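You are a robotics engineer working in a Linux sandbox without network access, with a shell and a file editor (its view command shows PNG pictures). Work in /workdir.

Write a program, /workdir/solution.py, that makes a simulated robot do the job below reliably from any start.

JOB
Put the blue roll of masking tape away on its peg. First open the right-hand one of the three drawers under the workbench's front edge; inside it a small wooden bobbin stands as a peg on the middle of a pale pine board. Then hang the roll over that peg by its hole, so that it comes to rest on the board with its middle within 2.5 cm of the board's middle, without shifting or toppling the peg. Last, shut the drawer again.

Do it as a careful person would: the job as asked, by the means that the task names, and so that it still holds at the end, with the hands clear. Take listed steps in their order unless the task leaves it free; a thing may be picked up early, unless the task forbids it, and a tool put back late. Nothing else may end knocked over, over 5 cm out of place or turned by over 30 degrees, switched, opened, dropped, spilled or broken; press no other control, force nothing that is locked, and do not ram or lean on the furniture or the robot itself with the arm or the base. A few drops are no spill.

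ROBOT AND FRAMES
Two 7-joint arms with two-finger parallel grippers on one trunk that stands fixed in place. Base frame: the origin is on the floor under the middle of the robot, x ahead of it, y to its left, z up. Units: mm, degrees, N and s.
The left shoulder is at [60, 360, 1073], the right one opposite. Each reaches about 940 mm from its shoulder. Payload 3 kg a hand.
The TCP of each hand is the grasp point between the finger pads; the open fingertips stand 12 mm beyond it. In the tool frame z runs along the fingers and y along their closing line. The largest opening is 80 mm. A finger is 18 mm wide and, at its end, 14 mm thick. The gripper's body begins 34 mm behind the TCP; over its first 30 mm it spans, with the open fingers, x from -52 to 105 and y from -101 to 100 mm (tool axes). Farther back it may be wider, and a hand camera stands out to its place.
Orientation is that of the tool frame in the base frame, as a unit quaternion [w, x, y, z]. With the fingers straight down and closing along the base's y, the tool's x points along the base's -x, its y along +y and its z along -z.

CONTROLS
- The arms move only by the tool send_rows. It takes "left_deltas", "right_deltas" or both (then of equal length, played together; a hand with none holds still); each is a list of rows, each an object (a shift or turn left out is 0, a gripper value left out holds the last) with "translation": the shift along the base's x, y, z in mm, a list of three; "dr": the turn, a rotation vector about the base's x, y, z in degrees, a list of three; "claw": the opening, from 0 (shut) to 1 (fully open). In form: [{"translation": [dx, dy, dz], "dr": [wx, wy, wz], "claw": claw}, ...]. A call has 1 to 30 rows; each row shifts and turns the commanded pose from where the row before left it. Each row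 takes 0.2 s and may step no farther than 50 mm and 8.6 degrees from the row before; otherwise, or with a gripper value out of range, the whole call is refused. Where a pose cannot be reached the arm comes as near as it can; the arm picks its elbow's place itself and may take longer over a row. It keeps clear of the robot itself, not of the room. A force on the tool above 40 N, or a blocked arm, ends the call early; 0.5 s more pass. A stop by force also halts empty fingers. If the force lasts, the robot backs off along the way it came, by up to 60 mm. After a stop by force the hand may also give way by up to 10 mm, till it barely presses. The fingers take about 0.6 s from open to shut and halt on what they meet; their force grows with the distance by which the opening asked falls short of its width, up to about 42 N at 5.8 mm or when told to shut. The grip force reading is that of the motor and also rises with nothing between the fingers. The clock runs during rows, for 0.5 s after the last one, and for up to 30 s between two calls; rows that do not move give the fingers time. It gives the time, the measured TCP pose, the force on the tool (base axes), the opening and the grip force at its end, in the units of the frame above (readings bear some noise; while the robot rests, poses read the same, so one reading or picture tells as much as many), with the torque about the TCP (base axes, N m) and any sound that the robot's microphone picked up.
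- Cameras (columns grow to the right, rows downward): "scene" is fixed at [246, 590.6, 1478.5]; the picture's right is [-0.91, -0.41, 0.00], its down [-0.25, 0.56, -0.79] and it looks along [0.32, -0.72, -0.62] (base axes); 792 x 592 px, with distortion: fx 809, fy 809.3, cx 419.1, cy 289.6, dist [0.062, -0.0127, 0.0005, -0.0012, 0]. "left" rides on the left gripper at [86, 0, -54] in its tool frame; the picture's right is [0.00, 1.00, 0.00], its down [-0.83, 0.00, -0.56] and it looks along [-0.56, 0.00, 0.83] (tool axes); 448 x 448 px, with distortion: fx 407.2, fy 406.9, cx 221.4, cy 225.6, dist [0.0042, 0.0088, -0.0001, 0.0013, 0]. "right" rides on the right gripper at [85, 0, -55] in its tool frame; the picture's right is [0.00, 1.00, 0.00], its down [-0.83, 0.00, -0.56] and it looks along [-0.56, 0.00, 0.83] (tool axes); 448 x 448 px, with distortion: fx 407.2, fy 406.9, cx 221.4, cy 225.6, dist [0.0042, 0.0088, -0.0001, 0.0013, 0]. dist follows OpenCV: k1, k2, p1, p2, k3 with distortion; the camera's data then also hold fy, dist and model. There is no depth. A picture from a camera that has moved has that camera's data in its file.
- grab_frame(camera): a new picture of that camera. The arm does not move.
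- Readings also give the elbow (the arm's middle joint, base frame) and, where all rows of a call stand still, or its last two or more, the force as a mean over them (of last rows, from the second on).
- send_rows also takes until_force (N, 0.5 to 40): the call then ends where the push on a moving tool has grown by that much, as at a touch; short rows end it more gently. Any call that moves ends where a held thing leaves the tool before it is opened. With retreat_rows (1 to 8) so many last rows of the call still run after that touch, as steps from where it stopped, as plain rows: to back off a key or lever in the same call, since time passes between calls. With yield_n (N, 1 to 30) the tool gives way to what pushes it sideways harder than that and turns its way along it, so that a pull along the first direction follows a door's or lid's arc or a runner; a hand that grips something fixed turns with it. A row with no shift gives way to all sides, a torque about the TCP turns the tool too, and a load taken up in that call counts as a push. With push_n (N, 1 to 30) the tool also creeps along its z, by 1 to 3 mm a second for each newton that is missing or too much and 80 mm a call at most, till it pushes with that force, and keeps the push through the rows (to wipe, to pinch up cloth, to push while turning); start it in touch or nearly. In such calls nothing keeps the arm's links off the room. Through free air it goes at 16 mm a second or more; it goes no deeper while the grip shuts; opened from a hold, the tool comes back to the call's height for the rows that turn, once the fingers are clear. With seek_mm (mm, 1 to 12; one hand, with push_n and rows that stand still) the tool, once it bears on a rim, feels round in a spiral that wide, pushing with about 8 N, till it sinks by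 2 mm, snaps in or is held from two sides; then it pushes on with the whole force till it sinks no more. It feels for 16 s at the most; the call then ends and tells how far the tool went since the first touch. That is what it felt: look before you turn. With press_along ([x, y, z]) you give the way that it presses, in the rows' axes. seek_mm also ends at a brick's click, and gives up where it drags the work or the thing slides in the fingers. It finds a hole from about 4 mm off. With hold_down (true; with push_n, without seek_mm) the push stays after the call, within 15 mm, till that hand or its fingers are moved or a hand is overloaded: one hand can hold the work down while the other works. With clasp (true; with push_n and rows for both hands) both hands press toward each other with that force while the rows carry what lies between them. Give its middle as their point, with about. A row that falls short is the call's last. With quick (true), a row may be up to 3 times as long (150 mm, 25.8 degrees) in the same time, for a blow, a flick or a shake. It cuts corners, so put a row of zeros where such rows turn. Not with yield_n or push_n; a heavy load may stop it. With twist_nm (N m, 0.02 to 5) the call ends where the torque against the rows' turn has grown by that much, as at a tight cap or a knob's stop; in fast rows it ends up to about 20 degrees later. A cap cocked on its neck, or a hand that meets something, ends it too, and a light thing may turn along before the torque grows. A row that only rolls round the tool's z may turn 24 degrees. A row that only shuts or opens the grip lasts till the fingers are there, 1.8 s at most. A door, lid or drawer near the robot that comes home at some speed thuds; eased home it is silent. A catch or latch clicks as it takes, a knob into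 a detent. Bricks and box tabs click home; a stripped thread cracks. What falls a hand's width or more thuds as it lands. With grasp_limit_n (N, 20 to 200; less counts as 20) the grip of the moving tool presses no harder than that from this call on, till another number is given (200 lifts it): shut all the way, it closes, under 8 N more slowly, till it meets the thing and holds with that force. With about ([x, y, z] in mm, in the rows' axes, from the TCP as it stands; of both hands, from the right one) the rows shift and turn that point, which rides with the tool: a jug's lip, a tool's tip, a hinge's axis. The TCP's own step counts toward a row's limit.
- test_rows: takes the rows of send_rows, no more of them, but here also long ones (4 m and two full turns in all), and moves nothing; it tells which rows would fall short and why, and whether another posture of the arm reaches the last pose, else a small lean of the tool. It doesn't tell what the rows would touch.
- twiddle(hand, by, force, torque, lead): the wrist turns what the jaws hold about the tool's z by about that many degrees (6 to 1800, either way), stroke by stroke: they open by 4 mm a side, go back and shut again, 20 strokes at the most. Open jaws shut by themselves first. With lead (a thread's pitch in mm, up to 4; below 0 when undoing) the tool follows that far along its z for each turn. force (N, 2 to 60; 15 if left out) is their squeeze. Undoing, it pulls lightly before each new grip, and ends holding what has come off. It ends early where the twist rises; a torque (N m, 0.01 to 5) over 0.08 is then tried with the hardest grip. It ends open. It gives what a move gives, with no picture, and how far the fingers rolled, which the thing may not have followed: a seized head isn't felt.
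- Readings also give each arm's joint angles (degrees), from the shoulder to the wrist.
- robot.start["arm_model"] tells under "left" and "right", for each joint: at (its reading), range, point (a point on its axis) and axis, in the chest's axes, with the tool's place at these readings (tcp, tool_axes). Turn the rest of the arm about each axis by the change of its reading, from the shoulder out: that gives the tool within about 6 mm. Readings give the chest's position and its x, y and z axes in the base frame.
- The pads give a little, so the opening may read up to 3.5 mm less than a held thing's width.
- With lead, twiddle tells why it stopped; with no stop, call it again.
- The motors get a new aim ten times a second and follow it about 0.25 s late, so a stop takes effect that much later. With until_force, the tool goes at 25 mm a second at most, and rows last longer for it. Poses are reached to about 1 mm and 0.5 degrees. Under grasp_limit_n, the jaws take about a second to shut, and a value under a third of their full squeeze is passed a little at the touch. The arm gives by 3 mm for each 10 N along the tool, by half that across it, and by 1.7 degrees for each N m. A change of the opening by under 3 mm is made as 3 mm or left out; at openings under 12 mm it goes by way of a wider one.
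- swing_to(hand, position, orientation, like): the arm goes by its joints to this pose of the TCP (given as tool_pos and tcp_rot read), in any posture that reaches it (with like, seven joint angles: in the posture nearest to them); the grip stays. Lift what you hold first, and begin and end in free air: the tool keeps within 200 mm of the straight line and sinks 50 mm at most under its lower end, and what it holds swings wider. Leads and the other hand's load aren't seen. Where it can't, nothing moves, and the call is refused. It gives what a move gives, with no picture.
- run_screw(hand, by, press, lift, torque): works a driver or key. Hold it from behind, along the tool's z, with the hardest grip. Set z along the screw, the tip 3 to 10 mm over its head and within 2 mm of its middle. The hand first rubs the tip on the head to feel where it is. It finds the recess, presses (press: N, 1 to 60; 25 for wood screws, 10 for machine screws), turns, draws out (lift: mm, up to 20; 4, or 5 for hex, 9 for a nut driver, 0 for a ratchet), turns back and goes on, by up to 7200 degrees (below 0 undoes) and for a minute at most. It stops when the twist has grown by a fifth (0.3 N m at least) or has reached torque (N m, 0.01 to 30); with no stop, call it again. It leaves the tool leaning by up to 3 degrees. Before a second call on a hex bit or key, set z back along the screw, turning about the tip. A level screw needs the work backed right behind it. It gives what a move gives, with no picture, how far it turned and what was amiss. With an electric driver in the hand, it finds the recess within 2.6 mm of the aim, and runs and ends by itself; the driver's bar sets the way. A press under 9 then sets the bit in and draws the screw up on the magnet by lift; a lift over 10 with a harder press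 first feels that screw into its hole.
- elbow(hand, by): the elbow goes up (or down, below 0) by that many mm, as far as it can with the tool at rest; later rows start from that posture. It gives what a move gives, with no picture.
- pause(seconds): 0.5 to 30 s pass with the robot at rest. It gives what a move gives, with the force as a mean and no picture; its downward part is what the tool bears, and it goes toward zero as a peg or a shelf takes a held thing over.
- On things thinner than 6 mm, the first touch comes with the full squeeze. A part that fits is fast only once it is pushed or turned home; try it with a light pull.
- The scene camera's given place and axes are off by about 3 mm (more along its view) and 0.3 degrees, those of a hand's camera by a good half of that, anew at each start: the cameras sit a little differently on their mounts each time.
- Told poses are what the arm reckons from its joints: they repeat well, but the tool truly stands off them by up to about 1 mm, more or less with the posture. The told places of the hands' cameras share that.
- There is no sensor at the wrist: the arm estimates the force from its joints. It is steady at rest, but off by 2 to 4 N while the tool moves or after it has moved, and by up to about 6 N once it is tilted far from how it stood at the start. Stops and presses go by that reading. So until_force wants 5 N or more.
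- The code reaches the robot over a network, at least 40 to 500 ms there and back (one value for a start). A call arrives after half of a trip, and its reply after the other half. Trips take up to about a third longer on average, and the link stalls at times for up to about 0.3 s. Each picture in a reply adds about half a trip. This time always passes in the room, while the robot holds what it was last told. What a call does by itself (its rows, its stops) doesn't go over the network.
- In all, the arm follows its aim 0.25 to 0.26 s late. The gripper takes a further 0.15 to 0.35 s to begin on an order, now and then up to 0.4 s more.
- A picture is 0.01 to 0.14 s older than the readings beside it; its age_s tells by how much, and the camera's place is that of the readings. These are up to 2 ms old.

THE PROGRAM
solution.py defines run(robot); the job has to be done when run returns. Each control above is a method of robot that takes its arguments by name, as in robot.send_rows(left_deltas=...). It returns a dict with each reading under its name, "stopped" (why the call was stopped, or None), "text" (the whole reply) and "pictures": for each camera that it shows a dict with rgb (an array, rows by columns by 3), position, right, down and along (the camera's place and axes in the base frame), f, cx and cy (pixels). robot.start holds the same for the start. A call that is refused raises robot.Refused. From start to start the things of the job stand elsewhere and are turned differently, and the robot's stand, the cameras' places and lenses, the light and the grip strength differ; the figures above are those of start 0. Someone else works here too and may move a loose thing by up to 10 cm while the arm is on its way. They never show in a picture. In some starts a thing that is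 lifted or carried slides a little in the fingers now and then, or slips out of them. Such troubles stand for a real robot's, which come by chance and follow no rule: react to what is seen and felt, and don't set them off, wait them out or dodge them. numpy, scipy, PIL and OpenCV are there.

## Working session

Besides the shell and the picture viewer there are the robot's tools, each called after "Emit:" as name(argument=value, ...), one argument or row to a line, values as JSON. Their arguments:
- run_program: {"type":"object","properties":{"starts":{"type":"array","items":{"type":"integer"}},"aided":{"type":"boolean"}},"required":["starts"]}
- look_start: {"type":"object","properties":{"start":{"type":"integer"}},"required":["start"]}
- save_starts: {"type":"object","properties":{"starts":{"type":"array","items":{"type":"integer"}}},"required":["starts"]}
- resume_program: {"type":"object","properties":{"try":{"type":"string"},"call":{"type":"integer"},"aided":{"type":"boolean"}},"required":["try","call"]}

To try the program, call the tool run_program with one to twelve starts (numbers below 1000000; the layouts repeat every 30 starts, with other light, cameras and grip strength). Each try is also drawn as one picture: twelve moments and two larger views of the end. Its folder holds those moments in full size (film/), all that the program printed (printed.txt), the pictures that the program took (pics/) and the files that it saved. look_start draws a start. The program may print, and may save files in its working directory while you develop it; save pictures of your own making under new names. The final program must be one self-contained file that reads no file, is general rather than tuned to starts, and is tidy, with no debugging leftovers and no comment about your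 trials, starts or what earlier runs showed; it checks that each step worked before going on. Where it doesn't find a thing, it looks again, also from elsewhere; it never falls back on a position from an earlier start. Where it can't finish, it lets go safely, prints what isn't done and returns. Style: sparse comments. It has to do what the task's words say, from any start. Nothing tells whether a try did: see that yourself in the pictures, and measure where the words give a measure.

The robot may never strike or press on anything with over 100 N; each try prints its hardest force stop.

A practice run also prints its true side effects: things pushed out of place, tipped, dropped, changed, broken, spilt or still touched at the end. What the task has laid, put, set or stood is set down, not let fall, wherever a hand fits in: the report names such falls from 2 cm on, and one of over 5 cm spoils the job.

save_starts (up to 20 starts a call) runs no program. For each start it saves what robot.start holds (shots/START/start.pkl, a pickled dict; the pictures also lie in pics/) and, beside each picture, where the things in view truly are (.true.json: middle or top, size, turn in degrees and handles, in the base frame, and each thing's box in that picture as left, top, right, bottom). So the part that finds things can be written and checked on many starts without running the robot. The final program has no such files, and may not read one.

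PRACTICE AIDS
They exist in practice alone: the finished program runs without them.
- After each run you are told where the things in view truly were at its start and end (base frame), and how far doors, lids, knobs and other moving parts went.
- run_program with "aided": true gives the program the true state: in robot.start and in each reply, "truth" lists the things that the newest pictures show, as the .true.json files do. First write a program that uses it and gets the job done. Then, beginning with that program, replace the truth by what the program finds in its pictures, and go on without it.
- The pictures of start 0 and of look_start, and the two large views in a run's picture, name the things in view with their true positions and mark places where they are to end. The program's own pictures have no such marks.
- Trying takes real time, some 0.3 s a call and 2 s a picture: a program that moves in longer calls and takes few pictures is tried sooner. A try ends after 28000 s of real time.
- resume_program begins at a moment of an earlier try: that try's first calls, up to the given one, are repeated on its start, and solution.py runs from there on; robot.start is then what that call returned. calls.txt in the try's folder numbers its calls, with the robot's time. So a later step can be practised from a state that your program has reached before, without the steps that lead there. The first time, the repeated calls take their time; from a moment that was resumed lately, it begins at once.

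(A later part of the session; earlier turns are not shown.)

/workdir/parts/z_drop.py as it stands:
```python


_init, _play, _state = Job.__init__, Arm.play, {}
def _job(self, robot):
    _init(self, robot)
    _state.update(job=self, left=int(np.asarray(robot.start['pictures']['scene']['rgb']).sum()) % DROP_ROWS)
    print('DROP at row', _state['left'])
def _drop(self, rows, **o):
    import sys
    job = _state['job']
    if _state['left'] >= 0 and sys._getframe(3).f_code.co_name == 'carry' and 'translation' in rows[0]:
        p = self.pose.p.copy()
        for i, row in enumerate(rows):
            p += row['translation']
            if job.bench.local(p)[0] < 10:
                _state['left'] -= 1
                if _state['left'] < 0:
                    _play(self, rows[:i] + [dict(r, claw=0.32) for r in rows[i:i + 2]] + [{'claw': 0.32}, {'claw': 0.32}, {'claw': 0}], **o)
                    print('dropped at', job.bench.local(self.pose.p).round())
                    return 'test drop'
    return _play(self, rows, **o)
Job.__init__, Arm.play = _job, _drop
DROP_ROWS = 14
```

Emit:
run_program(
  starts=[20,7,47,59,61,63,64,70,73,78,82,85],
  aided=true,
)

```text
start 20: the program ran to its end; ended at 479 s after 261 calls; force stops 1, the hardest at 63 N; side effects: none; picture: runs/014_start20/film.png
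truly, at the start (base frame, mm): right bench drawer middle [840.0, 0.0, 703.0], slid to 0.0 (shut 0.0, open 359.0); masking tape middle [694.0, 236.0, 863.0], turned 21.0 degrees; walnut peg middle [937.0, 319.0, 901.0], slid to 0.0 (shut 0.0, open 22.0)
truly, at the end (base frame, mm): right bench drawer middle [840.0, 0.0, 703.0], slid to 0.0 (shut 0.0, open 359.0); masking tape middle [922.0, -98.0, 704.0], turned -116.0 degrees; pine shelf blank middle [922.0, -107.0, 679.0], turned 2.0 degrees; beech bobbin middle [922.0, -107.0, 709.0], turned -88.0 degrees
truly, parts that move: right bench drawer slides from 0 (shut) to 359 (open) mm: 0 at the start, 0 to 358.7 on the way, 0 at the end; walnut peg slides from 0 (shut) to 22 (open) mm: 0 at the start, 0 to 0 on the way, 0 at the end; second screw thread slides from 0 (shut) to 12 (open) mm: 0 at the start, 0 to 0 on the way, 0 at the end; second wire nail slides from 0 (shut) to 22 (open) mm: 0 at the start, 0 to 0 on the way, 0 at the end; middle bench drawer slides from 0 (shut) to 359 (open) mm: 0 at the start, 0 to 0 on the way, 0 at the end; screw thread slides from 0 (shut) to 12 (open) mm: 0 at the start, 0 to 0 on the way, 0 at the end; second brass screw turns from 0 (shut) to 2160 (open) degrees: 0 at the start, 0 to 0 on the way, 0 at the end; brass screw turns from 0 (shut) to 2160 (open) degrees: 0 at the start, 0 to 0 on the way, 0 at the end
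DROP at row 1
Looking for the roll again: the roll is no longer where it was.
dropped at [-16. 122. 176.]
Looking for the roll again: the left arm did not get through (test drop).
Looking for the roll again: the fingers met something on the way to the roll.
Looking for the roll again: the fingers met something on the way to the roll.
Looking for the roll again: the right arm did not get through (stopped in row 15 (right hand): the force on the tool passed its limit at 63 N (the readings are from after the stop)).
The roll hangs on its peg and the drawer is shut.

start 7: the program ran to its end; ended at 272 s after 152 calls; force stops 0; side effects: none; picture: runs/014_start7/film.png
truly, at the start (base frame, mm): right bench drawer middle [737.0, -134.0, 713.0], slid to 0.0 (shut 0.0, open 359.0); masking tape middle [626.0, -257.0, 873.0], turned -150.0 degrees; pencilled beech rail middle [663.0, -461.0, 873.0], turned -48.0 degrees; cherry panel middle [801.0, -315.0, 870.0], turned -133.0 degrees
truly, at the end (base frame, mm): right bench drawer middle [737.0, -134.0, 713.0], slid to -0.0 (shut 0.0, open 359.0); masking tape middle [685.0, -225.0, 714.0], turned -171.0 degrees; pine shelf blank middle [679.0, -232.0, 689.0], turned -46.0 degrees
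truly, parts that move: right bench drawer slides from 0 (shut) to 359 (open) mm: 0 at the start, 0 to 357 on the way, -0 at the end; second screw thread slides from 0 (shut) to 12 (open) mm: 0 at the start, 0 to 0 on the way, 0 at the end; second brass screw turns from 0 (shut) to 2160 (open) degrees: 0 at the start, 0 to 0 on the way, 0 at the end; brass screw turns from 0 (shut) to 2160 (open) degrees: 0 at the start, 0 to 0 on the way, 0 at the end; screw thread slides from 0 (shut) to 12 (open) mm: 0 at the start, 0 to 0 on the way, 0 at the end; walnut peg slides from 0 (shut) to 22 (open) mm: 0 at the start, 0 to 0 on the way, 0 at the end
DROP at row 8
dropped at [-120.   45.  173.]
Looking for the roll again: the right arm did not get through (test drop).
The roll hangs on its peg and the drawer is shut.

start 47: the program ran to its end; ended at 131 s after 60 calls; force stops 0; side effects: none; picture: runs/014_start47/film.png
truly, at the start (base frame, mm): right bench drawer middle [874.0, 36.0, 720.0], slid to 0.0 (shut 0.0, open 359.0); masking tape middle [845.0, 183.0, 880.0], turned -70.0 degrees
truly, at the end (base frame, mm): right bench drawer middle [873.0, 36.0, 720.0], slid to 1.2 (shut 0.0, open 359.0); masking tape middle [845.0, 183.0, 880.0], turned -70.0 degrees
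truly, parts that move: right bench drawer slides from 0 (shut) to 359 (open) mm: 0 at the start, 0 to 1.2 on the way, 1.2 at the end; second screw thread slides from 0 (shut) to 12 (open) mm: 0 at the start, 0 to 0 on the way, 0 at the end; second brass screw turns from 0 (shut) to 2160 (open) degrees: 0 at the start, 0 to 0 on the way, 0 at the end; screw thread slides from 0 (shut) to 12 (open) mm: 0 at the start, 0 to 0 on the way, 0 at the end
DROP at row 2
Looking at the drawer again: the fingers missed the handle.
Looking at the drawer again: the fingers missed the handle.
Looking at the drawer again: the fingers missed the handle.
Stopped: the fingers missed the handle. Not done: open the drawer, hang the roll on the peg, shut the drawer.

start 59: the program ran to its end; ended at 196 s after 94 calls; force stops 0; side effects: masking tape was dropped, not set down; picture: runs/014_start59/film.png
truly, at the start (base frame, mm): right bench drawer middle [966.0, -76.0, 711.0], slid to 0.0 (shut 0.0, open 359.0); masking tape middle [776.0, -102.0, 871.0], turned 155.0 degrees
truly, at the end (base frame, mm): right bench drawer middle [685.0, 147.0, 711.0], slid to 358.8 (shut 0.0, open 359.0); masking tape middle [909.0, 86.0, 687.0], turned 162.0 degrees; pine shelf blank middle [683.0, 8.0, 687.0], turned -38.0 degrees; beech bobbin middle [683.0, 8.0, 717.0], turned -128.0 degrees; cork block middle [769.0, 133.0, 692.0], turned -131.0 degrees; cork block middle [716.0, 173.0, 692.0], turned -130.0 degrees; cork block middle [845.0, 226.0, 692.0], turned -130.0 degrees; cork block middle [791.0, 268.0, 692.0], turned -130.0 degrees
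truly, parts that move: right bench drawer slides from 0 (shut) to 359 (open) mm: 0 at the start, 0 to 358.8 on the way, 358.8 at the end; second screw thread slides from 0 (shut) to 12 (open) mm: 0 at the start, 0 to 0 on the way, 0 at the end; second brass screw turns from 0 (shut) to 2160 (open) degrees: 0 at the start, 0 to 0 on the way, 0 at the end; brass screw turns from 0 (shut) to 2160 (open) degrees: 0 at the start, 0 to 0 on the way, 0 at the end; screw thread slides from 0 (shut) to 12 (open) mm: 0 at the start, 0 to 0 on the way, 0 at the end
DROP at row 4
dropped at [-46.  13. 176.]
Looking for the roll again: the left arm did not get through (test drop).
Stopped: no arm reaches there. Not done: hang the roll on the peg, shut the drawer.

start 61: the program ran to its end; ended at 358 s after 198 calls; force stops 0; side effects: masking tape tipped; picture: runs/014_start61/film.png
truly, at the start (base frame, mm): right bench drawer middle [880.0, 43.0, 716.0], slid to 0.0 (shut 0.0, open 359.0); masking tape middle [835.0, -71.0, 876.0], turned -99.0 degrees
truly, at the end (base frame, mm): right bench drawer middle [880.0, 43.0, 716.0], slid to 0.0 (shut 0.0, open 359.0); masking tape middle [926.0, -54.0, 717.0], turned -159.0 degrees; pine shelf blank middle [919.0, -67.0, 692.0], turned 1.0 degrees; beech bobbin middle [919.0, -67.0, 722.0], turned -89.0 degrees
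truly, parts that move: right bench drawer slides from 0 (shut) to 359 (open) mm: 0 at the start, 0 to 357.1 on the way, 0 at the end; second screw thread slides from 0 (shut) to 12 (open) mm: 0 at the start, 0 to 0 on the way, 0 at the end; screw thread slides from 0 (shut) to 12 (open) mm: 0 at the start, 0 to 0 on the way, 0 at the end
DROP at row 1
dropped at [-32.  19. 175.]
Looking for the roll again: the right arm did not get through (test drop).
Looking for the roll again: the left arm did not get through (stopped in row 3 (left hand): the held thing left the tool).
Looking for the roll again: the roll is not in the fingers.
The roll hangs on its peg and the drawer is shut.

start 63: the program ran to its end; ended at 312 s after 174 calls; force stops 0; side effects: none; picture: runs/014_start63/film.png
truly, at the start (base frame, mm): right bench drawer middle [844.0, 26.0, 716.0], slid to 0.0 (shut 0.0, open 359.0); masking tape middle [786.0, 271.0, 877.0], turned 11.0 degrees
truly, at the end (base frame, mm): right bench drawer middle [844.0, 26.0, 716.0], slid to 0.0 (shut 0.0, open 359.0); masking tape middle [907.0, -79.0, 718.0], turned 133.0 degrees; pine shelf blank middle [906.0, -88.0, 693.0], turned -4.0 degrees
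truly, parts that move: right bench drawer slides from 0 (shut) to 359 (open) mm: 0 at the start, 0 to 358.8 on the way, 0 at the end; second screw thread slides from 0 (shut) to 12 (open) mm: 0 at the start, 0 to 0 on the way, 0 at the end; walnut peg slides from 0 (shut) to 22 (open) mm: 0 at the start, 0 to 0 on the way, 0 at the end; brass screw turns from 0 (shut) to 2160 (open) degrees: 0 at the start, 0 to 0 on the way, 0 at the end; screw thread slides from 0 (shut) to 12 (open) mm: 0 at the start, 0 to 0 on the way, 0 at the end; second brass screw turns from 0 (shut) to 2160 (open) degrees: 0 at the start, 0 to 0 on the way, 0 at the end; middle bench drawer slides from 0 (shut) to 359 (open) mm: 0 at the start, 0 to 0 on the way, 0 at the end
DROP at row 2
dropped at [-35. 110. 178.]
Looking for the roll again: the left arm did not get through (test drop).
The roll hangs on its peg and the drawer is shut.

start 64: the program ran to its end; ended at 270 s after 150 calls; force stops 0; side effects: none; picture: runs/014_start64/film.png
truly, at the start (base frame, mm): right bench drawer middle [943.0, -59.0, 716.0], slid to 0.0 (shut 0.0, open 359.0); masking tape middle [865.0, -4.0, 876.0], turned -57.0 degrees
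truly, at the end (base frame, mm): right bench drawer middle [943.0, -59.0, 716.0], slid to 0.0 (shut 0.0, open 359.0); masking tape middle [1046.0, -159.0, 717.0], turned -84.0 degrees; pine shelf blank middle [1048.0, -170.0, 692.0], turned 0.0 degrees; beech bobbin middle [1048.0, -170.0, 723.0], turned -90.0 degrees
truly, parts that move: right bench drawer slides from 0 (shut) to 359 (open) mm: 0 at the start, 0 to 357.2 on the way, 0 at the end; second screw thread slides from 0 (shut) to 12 (open) mm: 0 at the start, 0 to 0 on the way, 0 at the end; walnut peg slides from 0 (shut) to 22 (open) mm: 0 at the start, 0 to 0 on the way, 0 at the end; second brass screw turns from 0 (shut) to 2160 (open) degrees: 0 at the start, 0 to 0 on the way, 0 at the end
DROP at row 0
Looking for the roll again: the roll is no longer where it was.
dropped at [-17.  45. 177.]
Looking for the roll again: the right arm did not get through (test drop).
The roll hangs on its peg and the drawer is shut.

start 70: the program ran to its end; ended at 243 s after 135 calls; force stops 0; side effects: masking tape tipped; picture: runs/014_start70/film.png
truly, at the start (base frame, mm): right bench drawer middle [825.0, 35.0, 717.0], slid to 0.0 (shut 0.0, open 359.0); masking tape middle [753.0, 116.0, 877.0], turned -16.0 degrees; walnut peg middle [944.0, 346.0, 916.0], slid to 0.0 (shut 0.0, open 22.0)
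truly, at the end (base frame, mm): right bench drawer middle [825.0, 35.0, 717.0], slid to 0.0 (shut 0.0, open 359.0); masking tape middle [920.0, -70.0, 718.0], turned -158.0 degrees; pine shelf blank middle [927.0, -78.0, 693.0], turned -2.0 degrees; beech bobbin middle [927.0, -78.0, 724.0], turned -92.0 degrees
truly, parts that move: right bench drawer slides from 0 (shut) to 359 (open) mm: 0 at the start, 0 to 358.1 on the way, 0 at the end; walnut peg slides from 0 (shut) to 22 (open) mm: 0 at the start, 0 to 0 on the way, 0 at the end; second screw thread slides from 0 (shut) to 12 (open) mm: 0 at the start, 0 to 0 on the way, 0 at the end; second brass screw turns from 0 (shut) to 2160 (open) degrees: 0 at the start, 0 to 0 on the way, 0 at the end; brass screw turns from 0 (shut) to 2160 (open) degrees: 0 at the start, 0 to 0 on the way, 0 at the end; screw thread slides from 0 (shut) to 12 (open) mm: 0 at the start, 0 to 0 on the way, 0 at the end
DROP at row 2
dropped at [-41.  70. 175.]
Looking for the roll again: the left arm did not get through (test drop).
The roll hangs on its peg and the drawer is shut.

start 73: the program ran to its end; ended at 304 s after 176 calls; force stops 0; side effects: none; picture: runs/014_start73/film.png
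truly, at the start (base frame, mm): right bench drawer middle [981.0, 241.0, 715.0], slid to 0.0 (shut 0.0, open 359.0); masking tape middle [922.0, 314.0, 875.0], turned -86.0 degrees
truly, at the end (base frame, mm): right bench drawer middle [981.0, 241.0, 715.0], slid to 0.0 (shut 0.0, open 359.0); masking tape middle [1064.0, 139.0, 716.0], turned -144.0 degrees; pine shelf blank middle [1063.0, 131.0, 691.0], turned 2.0 degrees; beech bobbin middle [1063.0, 132.0, 722.0], turned -88.0 degrees
truly, parts that move: right bench drawer slides from 0 (shut) to 359 (open) mm: 0 at the start, 0 to 358.3 on the way, 0 at the end; second screw thread slides from 0 (shut) to 12 (open) mm: 0 at the start, 0 to 0 on the way, 0 at the end; brass screw turns from 0 (shut) to 2160 (open) degrees: 0 at the start, 0 to 0 on the way, 0 at the end; walnut peg slides from 0 (shut) to 22 (open) mm: 0 at the start, 0 to 0 on the way, 0 at the end; screw thread slides from 0 (shut) to 12 (open) mm: 0 at the start, 0 to 0 on the way, 0 at the end
DROP at row 7
dropped at [-74.  59. 123.]
Looking for the roll again: the left arm did not get through (test drop).
The roll hangs on its peg and the drawer is shut.

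start 78: the program ran to its end; ended at 245 s after 140 calls; force stops 0; side effects: masking tape tipped; picture: runs/014_start78/film.png
truly, at the start (base frame, mm): right bench drawer middle [846.0, 110.0, 721.0], slid to 0.0 (shut 0.0, open 359.0); masking tape middle [727.0, 88.0, 881.0], turned -178.0 degrees; walnut peg middle [930.0, 433.0, 919.0], slid to 0.0 (shut 0.0, open 22.0); brass screw middle [985.0, 314.0, 924.0], turned to 0.0 degrees (shut 0.0, open 2160.0); screw thread middle [985.0, 314.0, 916.0], slid to 0.0 (shut 0.0, open 12.0); second brass screw middle [990.0, 250.0, 924.0], turned to 0.0 degrees (shut 0.0, open 2160.0); second screw thread middle [990.0, 250.0, 916.0], slid to 0.0 (shut 0.0, open 12.0); brass hinge leaf middle [991.0, 282.0, 912.0], turned -85.0 degrees; oak frame rail middle [925.0, 487.0, 888.0], turned -85.0 degrees; hinge board middle [987.0, 282.0, 888.0], turned -85.0 degrees
truly, at the end (base frame, mm): right bench drawer middle [846.0, 110.0, 721.0], slid to 0.0 (shut 0.0, open 359.0); masking tape middle [907.0, 10.0, 722.0], turned -2.0 degrees; pine shelf blank middle [910.0, 0.0, 697.0], turned 4.0 degrees; beech bobbin middle [909.0, 2.0, 727.0], turned -86.0 degrees
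truly, parts that move: right bench drawer slides from 0 (shut) to 359 (open) mm: 0 at the start, 0 to 356.6 on the way, 0 at the end; walnut peg slides from 0 (shut) to 22 (open) mm: 0 at the start, 0 to 0 on the way, 0 at the end; brass screw turns from 0 (shut) to 2160 (open) degrees: 0 at the start, 0 to 0 on the way, 0 at the end; screw thread slides from 0 (shut) to 12 (open) mm: 0 at the start, 0 to 0 on the way, 0 at the end; second brass screw turns from 0 (shut) to 2160 (open) degrees: 0 at the start, 0 to 0 on the way, 0 at the end; second screw thread slides from 0 (shut) to 12 (open) mm: 0 at the start, 0 to 0 on the way, 0 at the end
DROP at row 3
dropped at [-56.  49. 176.]
Looking for the roll again: the right arm did not get through (test drop).
The roll hangs on its peg and the drawer is shut.

start 82: the program ran to its end; ended at 264 s after 135 calls; force stops 0; side effects: none; picture: runs/014_start82/film.png
truly, at the start (base frame, mm): right bench drawer middle [791.0, 6.0, 709.0], slid to 0.0 (shut 0.0, open 359.0); masking tape middle [724.0, 47.0, 869.0], turned -144.0 degrees; walnut peg middle [903.0, 320.0, 908.0], slid to 0.0 (shut 0.0, open 22.0); brass screw middle [947.0, 197.0, 912.0], turned to 0.0 degrees (shut 0.0, open 2160.0); second brass screw middle [947.0, 133.0, 912.0], turned to 0.0 degrees (shut 0.0, open 2160.0); screw thread middle [947.0, 197.0, 905.0], slid to 0.0 (shut 0.0, open 12.0); second screw thread middle [947.0, 133.0, 905.0], slid to 0.0 (shut 0.0, open 12.0); pencilled beech rail middle [975.0, -275.0, 869.0], turned -2.0 degrees; brass hinge leaf middle [950.0, 165.0, 901.0], turned -90.0 degrees
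truly, at the end (base frame, mm): right bench drawer middle [791.0, 6.0, 709.0], slid to 0.0 (shut 0.0, open 359.0); masking tape middle [784.0, -97.0, 710.0], turned -162.0 degrees; pine shelf blank middle [784.0, -104.0, 685.0], turned 0.0 degrees; beech bobbin middle [784.0, -104.0, 716.0], turned -90.0 degrees
truly, parts that move: right bench drawer slides from 0 (shut) to 359 (open) mm: 0 at the start, 0 to 358.8 on the way, 0 at the end; walnut peg slides from 0 (shut) to 22 (open) mm: 0 at the start, 0 to 0 on the way, 0 at the end; brass screw turns from 0 (shut) to 2160 (open) degrees: 0 at the start, 0 to 0 on the way, 0 at the end; second brass screw turns from 0 (shut) to 2160 (open) degrees: 0 at the start, 0 to 0 on the way, 0 at the end; screw thread slides from 0 (shut) to 12 (open) mm: 0 at the start, 0 to 0 on the way, 0 at the end; second screw thread slides from 0 (shut) to 12 (open) mm: 0 at the start, 0 to 0 on the way, 0 at the end
DROP at row 5
dropped at [-96.  63. 174.]
Looking for the roll again: the left arm did not get through (test drop).
The roll hangs on its peg and the drawer is shut.

start 85: the program ran to its end; ended at 279 s after 134 calls; force stops 0; side effects: masking tape tipped; picture: runs/014_start85/film.png
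truly, at the start (base frame, mm): right bench drawer middle [820.0, 12.0, 717.0], slid to 0.0 (shut 0.0, open 359.0); masking tape middle [684.0, 168.0, 877.0], turned -56.0 degrees
truly, at the end (base frame, mm): right bench drawer middle [820.0, 12.0, 717.0], slid to -0.0 (shut 0.0, open 359.0); masking tape middle [840.0, -91.0, 718.0], turned -142.0 degrees; pine shelf blank middle [836.0, -100.0, 693.0], turned -5.0 degrees; beech bobbin middle [836.0, -100.0, 724.0], turned -95.0 degrees
truly, parts that move: right bench drawer slides from 0 (shut) to 359 (open) mm: 0 at the start, 0 to 355.4 on the way, -0 at the end; second screw thread slides from 0 (shut) to 12 (open) mm: 0 at the start, 0 to 0 on the way, 0 at the end; second brass screw turns from 0 (shut) to 2160 (open) degrees: 0 at the start, 0 to 0 on the way, 0 at the end; walnut peg slides from 0 (shut) to 22 (open) mm: 0 at the start, 0 to 0 on the way, 0 at the end; brass screw turns from 0 (shut) to 2160 (open) degrees: 0 at the start, 0 to 0 on the way, 0 at the end; screw thread slides from 0 (shut) to 12 (open) mm: 0 at the start, 0 to 0 on the way, 0 at the end
DROP at row 1
dropped at [-18. 138. 175.]
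Looking for the roll again: the left arm did not get through (test drop).
The roll hangs on its peg and the drawer is shut.
```

```bash
cd /workdir; ls; cat mk.sh; wc -l parts/*.py; cat parts/a_head.py parts/c_arm.py
```

```text
base_exp.py
cal.py
cal2.py
exp1.py
fr.py
geo.py
held.pkl
kin.py
mk.sh
montage.py
ov.py
parts
pics
runs
shots
showlog.py
sol.py
solution.py
start0
summ.py
t1.py
t10.py
t11.py
t12.py
t13.py
t14.py
t15.py
t16.py
t2.py
t3.py
t4.py
t5.py
t6.py
t7.py
t8.py
t9.py
tplan.py
v
vt.py
#!/bin/sh
cd /workdir; cat parts/a_head.py parts/b_see.py parts/c_arm.py parts/d_job.py > sol.py
if [ "$1" = dev ]; then cat sol.py parts/z_dev.py > solution.py; elif [ "$1" = drop ]; then cat sol.py parts/z_drop.py parts/z_dev.py > solution.py; else cp sol.py solution.py; fi
   107 parts/a_head.py
   304 parts/b_see.py
   291 parts/b_see1.py
   298 parts/b_see2.py
   164 parts/c_arm.py
   520 parts/d_job.py
   243 parts/d_job0.py
   476 parts/d_job1.py
   486 parts/d_job2.py
    17 parts/z_collect.py
    46 parts/z_dev.py
    23 parts/z_drop.py
  2975 total
"""Opens the right-hand bench drawer, hangs the blue roll on the peg in it and shuts the drawer.

Lengths are mm and angles degrees. The bench frame has its origin in the middle of the shut
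drawer's handle bar, x into the bench, y to the left and z up; the drawer frame slides with the bar.
"""
from functools import partial
from itertools import chain, product

import cv2
import numpy as np
from scipy.optimize import minimize
from scipy.spatial.transform import Rotation

X, Y, Z = np.eye(3)
DOWN = np.diag([-1.0, 1.0, -1.0])

# Sizes of the furniture and the things, in the bench and drawer frames.
TOP_Z, TOP_UNDER_Z, END_Y = 137.0, 76.0, -401.0
FACE_X, FACE_Y, FACE_LOW_Z, FACE_TOP_Z = 36.0, 241.5, -54.0, 70.0
INNER_X, INNER_Y, BACK_X, WALL_Z, FLOOR_Z = 58.0, 228.0, 450.0, 58.0, -46.0
POST_Y, BAR_R = 56.0, 5.0
BOARD_Z, BOARD_HALF, BLOCKS_Z = -21.0, (95.0, 65.0), -11.0
PEG_R, PEG_H = 15.0, 36.0
ROLL_R, CORE_R, HOLE_R, ROLL_H = 56.0, 41.0, 38.0, 25.0
WIDE_OPEN, HALF_OPEN = 360.0, 176.0
HIGH_Z = TOP_Z + 190

# In the base frame: the robot's stand, the left hand when parked, and the heights between which the top is looked for.
STAND = ([-220, -510, 0], [160, 510, 740])
PARKED_HAND = ([290, 400, 1115], [450, 600, 1450])
TOP_HEIGHTS = 800.0, 920.0


class Trouble(Exception):
    """A step did not work."""


# Geometry

def turn(axis, degrees):
    x, y, z = axis
    cross = np.array([[0, -z, y], [z, 0, -x], [-y, x, 0]])
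    a = np.radians(degrees)
    return np.eye(3) + np.sin(a) * cross + (1 - np.cos(a)) * cross @ cross


def rotvec(matrix):
    return Rotation.from_matrix(matrix).as_rotvec(degrees=True)


def rotmat(vector):
    return Rotation.from_rotvec(vector, degrees=True).as_matrix()


def norm(v):
    return np.linalg.norm(v, axis=-1)


def gap_to_box(points, radii, low, high):
    out = np.maximum(np.array(low) - points, points - np.array(high))
    return (norm(np.maximum(out, 0)) + np.minimum(out.max(axis=1), 0) - radii).min()


class Pose:
    def __init__(self, p, R=np.eye(3)):
        self.p, self.R = np.array(p, float), R

    def __call__(self, points):
        return np.asarray(points) @ self.R.T + self.p

    def __matmul__(self, other):
        return Pose(self(other.p), self.R @ other.R)

    def inverse(self):
        return Pose(-self.p @ self.R, self.R.T)

    def local(self, points):
        return (np.asarray(points) - self.p) @ self.R

    def shifted(self, by):
        return Pose(self.p + by, self.R)

    def at_height(self, z):
        return Pose([self.p[0], self.p[1], z], self.R)

    def way_to(self, other):
        return other.p - self.p, rotvec(other.R @ self.R.T)

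    def near(self, other, mm, degrees):
        shift, spin = self.way_to(other)
        return norm(shift) < mm and norm(spin) < degrees

    @property
    def yaw(self):
        return np.degrees(np.arctan2(-self.R[0, 1], self.R[1, 1]))

    @property
    def tilt(self):
        return np.degrees(np.arccos(np.clip(self.R[2, 2], -1, 1)))


def level(x, y, z, yaw):
    return Pose([x, y, z], turn(Z, yaw))


def fingers_down(x, y, z, yaw=0.0, lean=0.0):
    return Pose([x, y, z], turn(Z, yaw) @ turn(Y, -lean) @ DOWN)
# Arms

# The gripper's body, the box at its back, the camera and the wrist as spheres in the tool frame.
HAND_BALLS = np.array([[0, y, -55, 21] for y in (-83, -55, -28, 0, 28, 55, 83)]
                      + [[0, y, z, 29] for y in (-77, -38, 0, 38, 77) for z in (-72, -90)]
                      + [[-50, y, z, 3] for y in (-13, 13) for z in range(-48, -82, -4)]
                      + [[x, y, z, 3] for x, z in ((92, -52), (106, -69)) for y in (-12, 12)]
                      + [[90, 0, -72, 18], [0, -60, -120, 35], [0, 60, -120, 35]]
                      + [[0, 0, z, 48] for z in (-120, -150, -180, -210, -245)], float)


def hand_balls(*tools):
    return np.vstack([np.c_[tool(HAND_BALLS[:, :3]), HAND_BALLS[:, 3]] for tool in tools])


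class Arm:
    def __init__(self, robot, name, readings):
        self.robot, self.name, self.readings = robot, name, readings
        self.side = 1 if name == "left" else -1
        model = robot.start["arm_model"][name]
        chest = np.array(robot.start["chest position"])
        self.zero = np.array(model["at"])
        self.low, self.high = np.array(model["range"]).T
        self.points = np.array(model["point"]) + chest
        self.axes = np.array(model["axis"]) / norm(model["axis"])[:, None]
        self.tool = Pose(model["tcp"] + chest, rotmat(rotvec(np.array(model["tool_axes"]).T)))

    def reading(self, what):
        return np.array(self.readings[f"{self.name}_{what}"], float)

    @property
    def pose(self):
        return Pose(self.reading("tool_pos"), Rotation.from_quat(np.roll(self.reading("tcp_rot"), -1)).as_matrix())

    @property
    def joints(self):
        return self.reading("joint angles")

    @property
    def force(self):
        return self.reading("contact_force")

    @property
    def width(self):
        return float(self.reading("grip_width"))

    def forward(self, q):
        R, t = np.eye(3), np.zeros(3)
        points, axes = [], []
        for point, axis, angle in zip(self.points, self.axes, q - self.zero):
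            points.append(R @ point + t)
            axes.append(R @ axis)
            R = R @ turn(axis, angle)
            t = points[-1] - R @ point
        return Pose(t, R) @ self.tool, np.array(points), np.array(axes)

    def solve(self, goal, q, rounds=40):
        """The joint angles near q that put the tool at goal, or None."""
        for _ in range(rounds):
            tool, points, axes = self.forward(q)
            shift, spin = tool.way_to(goal)
            miss = np.r_[shift / 300, np.radians(spin)]
            if np.abs(miss).max() < 2e-3:
                return q
            J = np.r_[np.cross(axes, tool.p - points).T / 300, axes.T]
            step = np.degrees(J.T @ np.linalg.solve(J @ J.T + 1e-3 * np.eye(6), miss))
            q = np.clip(q + step * min(1, 25 / np.abs(step).max()), self.low, self.high)
        return None

    def postures(self, goal):
        """Some elbow-up postures that reach goal."""
        wrist = goal([0, 0, -207]) - self.points[0]
        if norm(wrist) > 806:
            return []
        bearing = -self.side * np.degrees(np.arctan2(wrist[1], wrist[0]))
        found = []
        for swivel in (0, -25, 25):
            q = np.array([bearing - swivel, 20, swivel, 110, 0, 50, 0])
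            for joint in (4, 5, 4, 5, 6):
                tool, _, axes = self.forward(q)
                column = 0 if joint == 6 else 2
                have, want = np.cross(axes[joint], [tool.R[:, column], goal.R[:, column]])
                q[joint] += np.degrees(np.arctan2(np.cross(have, want) @ axes[joint], have @ want))
            middle = (self.low + self.high) / 2
            q = self.solve(goal, np.clip((q - middle + 180) % 360 - 180 + middle, self.low, self.high))
            if q is not None:
                found.append(q)
        return found

    def follow(self, q, poses):
        """The postures passed on straight moves from q through poses, or None."""
        passed = [q]
        for goal in poses:
            start = self.forward(q)[0]
            shift, spin = start.way_to(goal)
            n = int(max(norm(shift) / 50, norm(spin) / 12)) + 1
            for part in np.arange(1, n + 1) / n:
                q = self.solve(Pose(start.p + part * shift, rotmat(part * spin) @ start.R), q, 12)
                if q is None or np.abs(q - passed[-1]).max() > 40:
                    return None
                passed.append(q)
        return passed[1:]

    def balls(self, q):
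        tool, points, axes = self.forward(q)
        elbow, wrist = points[3], points[5]
        links = [elbow, wrist, wrist - 75 * self.side * axes[5], (elbow + 2 * wrist) / 3, (2 * elbow + wrist) / 3]
        return np.r_[hand_balls(tool), np.c_[links, [95, 58, 56, 65, 75]]]

    def slack(self, postures):
        """Degrees left to the nearest joint limit, the stretched elbow or the straight wrist."""
        q = np.array(postures)
        return min((q - self.low).min(), (self.high - q).min(), q[:, 3].min() - 28, np.abs(q[:, 5]).min() + 8)

    def call(self, control, **arguments):
        try:
            reply = getattr(self.robot, control)(**arguments)
        except self.robot.Refused as refusal:
            raise Trouble(f"the {self.name} arm refused a move ({refusal})") from refusal
        self.readings.update(reply)
        return reply["stopped"] and reply["stopped"].split(";")[0]

    def play(self, rows, **options):
        for i in range(0, len(rows), 30):
            stopped = self.call("send_rows", **{f"{self.name}_deltas": rows[i:i + 30]}, **options)
            if stopped:
                return stopped
        return None

    def try_move(self, *poses, step=35.0, **options):
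        """Goes straight through poses; returns why it was stopped, if it was."""
        rows, start = [], self.pose
        for goal in poses:
            shift, spin = start.way_to(goal)
            n = int(max(norm(shift) / step, norm(spin) / 7)) + 1
            rows += [{"translation": (shift / n).tolist(), "dr": (spin / n).tolist()}] * n
            start = goal
        return self.play(rows, **options)

    def move(self, *poses, **options):
        stopped = self.try_move(*poses, **options)
        if not stopped and norm(self.pose.p - poses[-1].p) > 15:
            stopped = "fell short"
        if stopped:
            raise Trouble(f"the {self.name} arm did not get through ({stopped})")

    def swing(self, q):
        goal = self.forward(q)[0]
        quaternion = np.roll(Rotation.from_matrix(goal.R).as_quat(), 1)
        stopped = self.call("swing_to", hand=self.name, position=goal.p.tolist(),
                            orientation=quaternion.tolist(), like=q.tolist())
        if stopped:
            raise Trouble(f"the {self.name} arm did not get through ({stopped})")

    def jaws(self, *widths):
        self.play([{"claw": float(np.clip(w / 80, 0, 1))} for w in widths])

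    def ease(self):
        """Gives way to the force on the tool."""
        if norm(self.force) > 7:
            self.try_move(self.pose @ Pose(self.force @ self.pose.R * [0.15, 0.15, 0.3]))

    def look(self):
        return View(self.robot.grab_frame(camera=self.name)["pictures"][self.name], self.pose, self.width)
```

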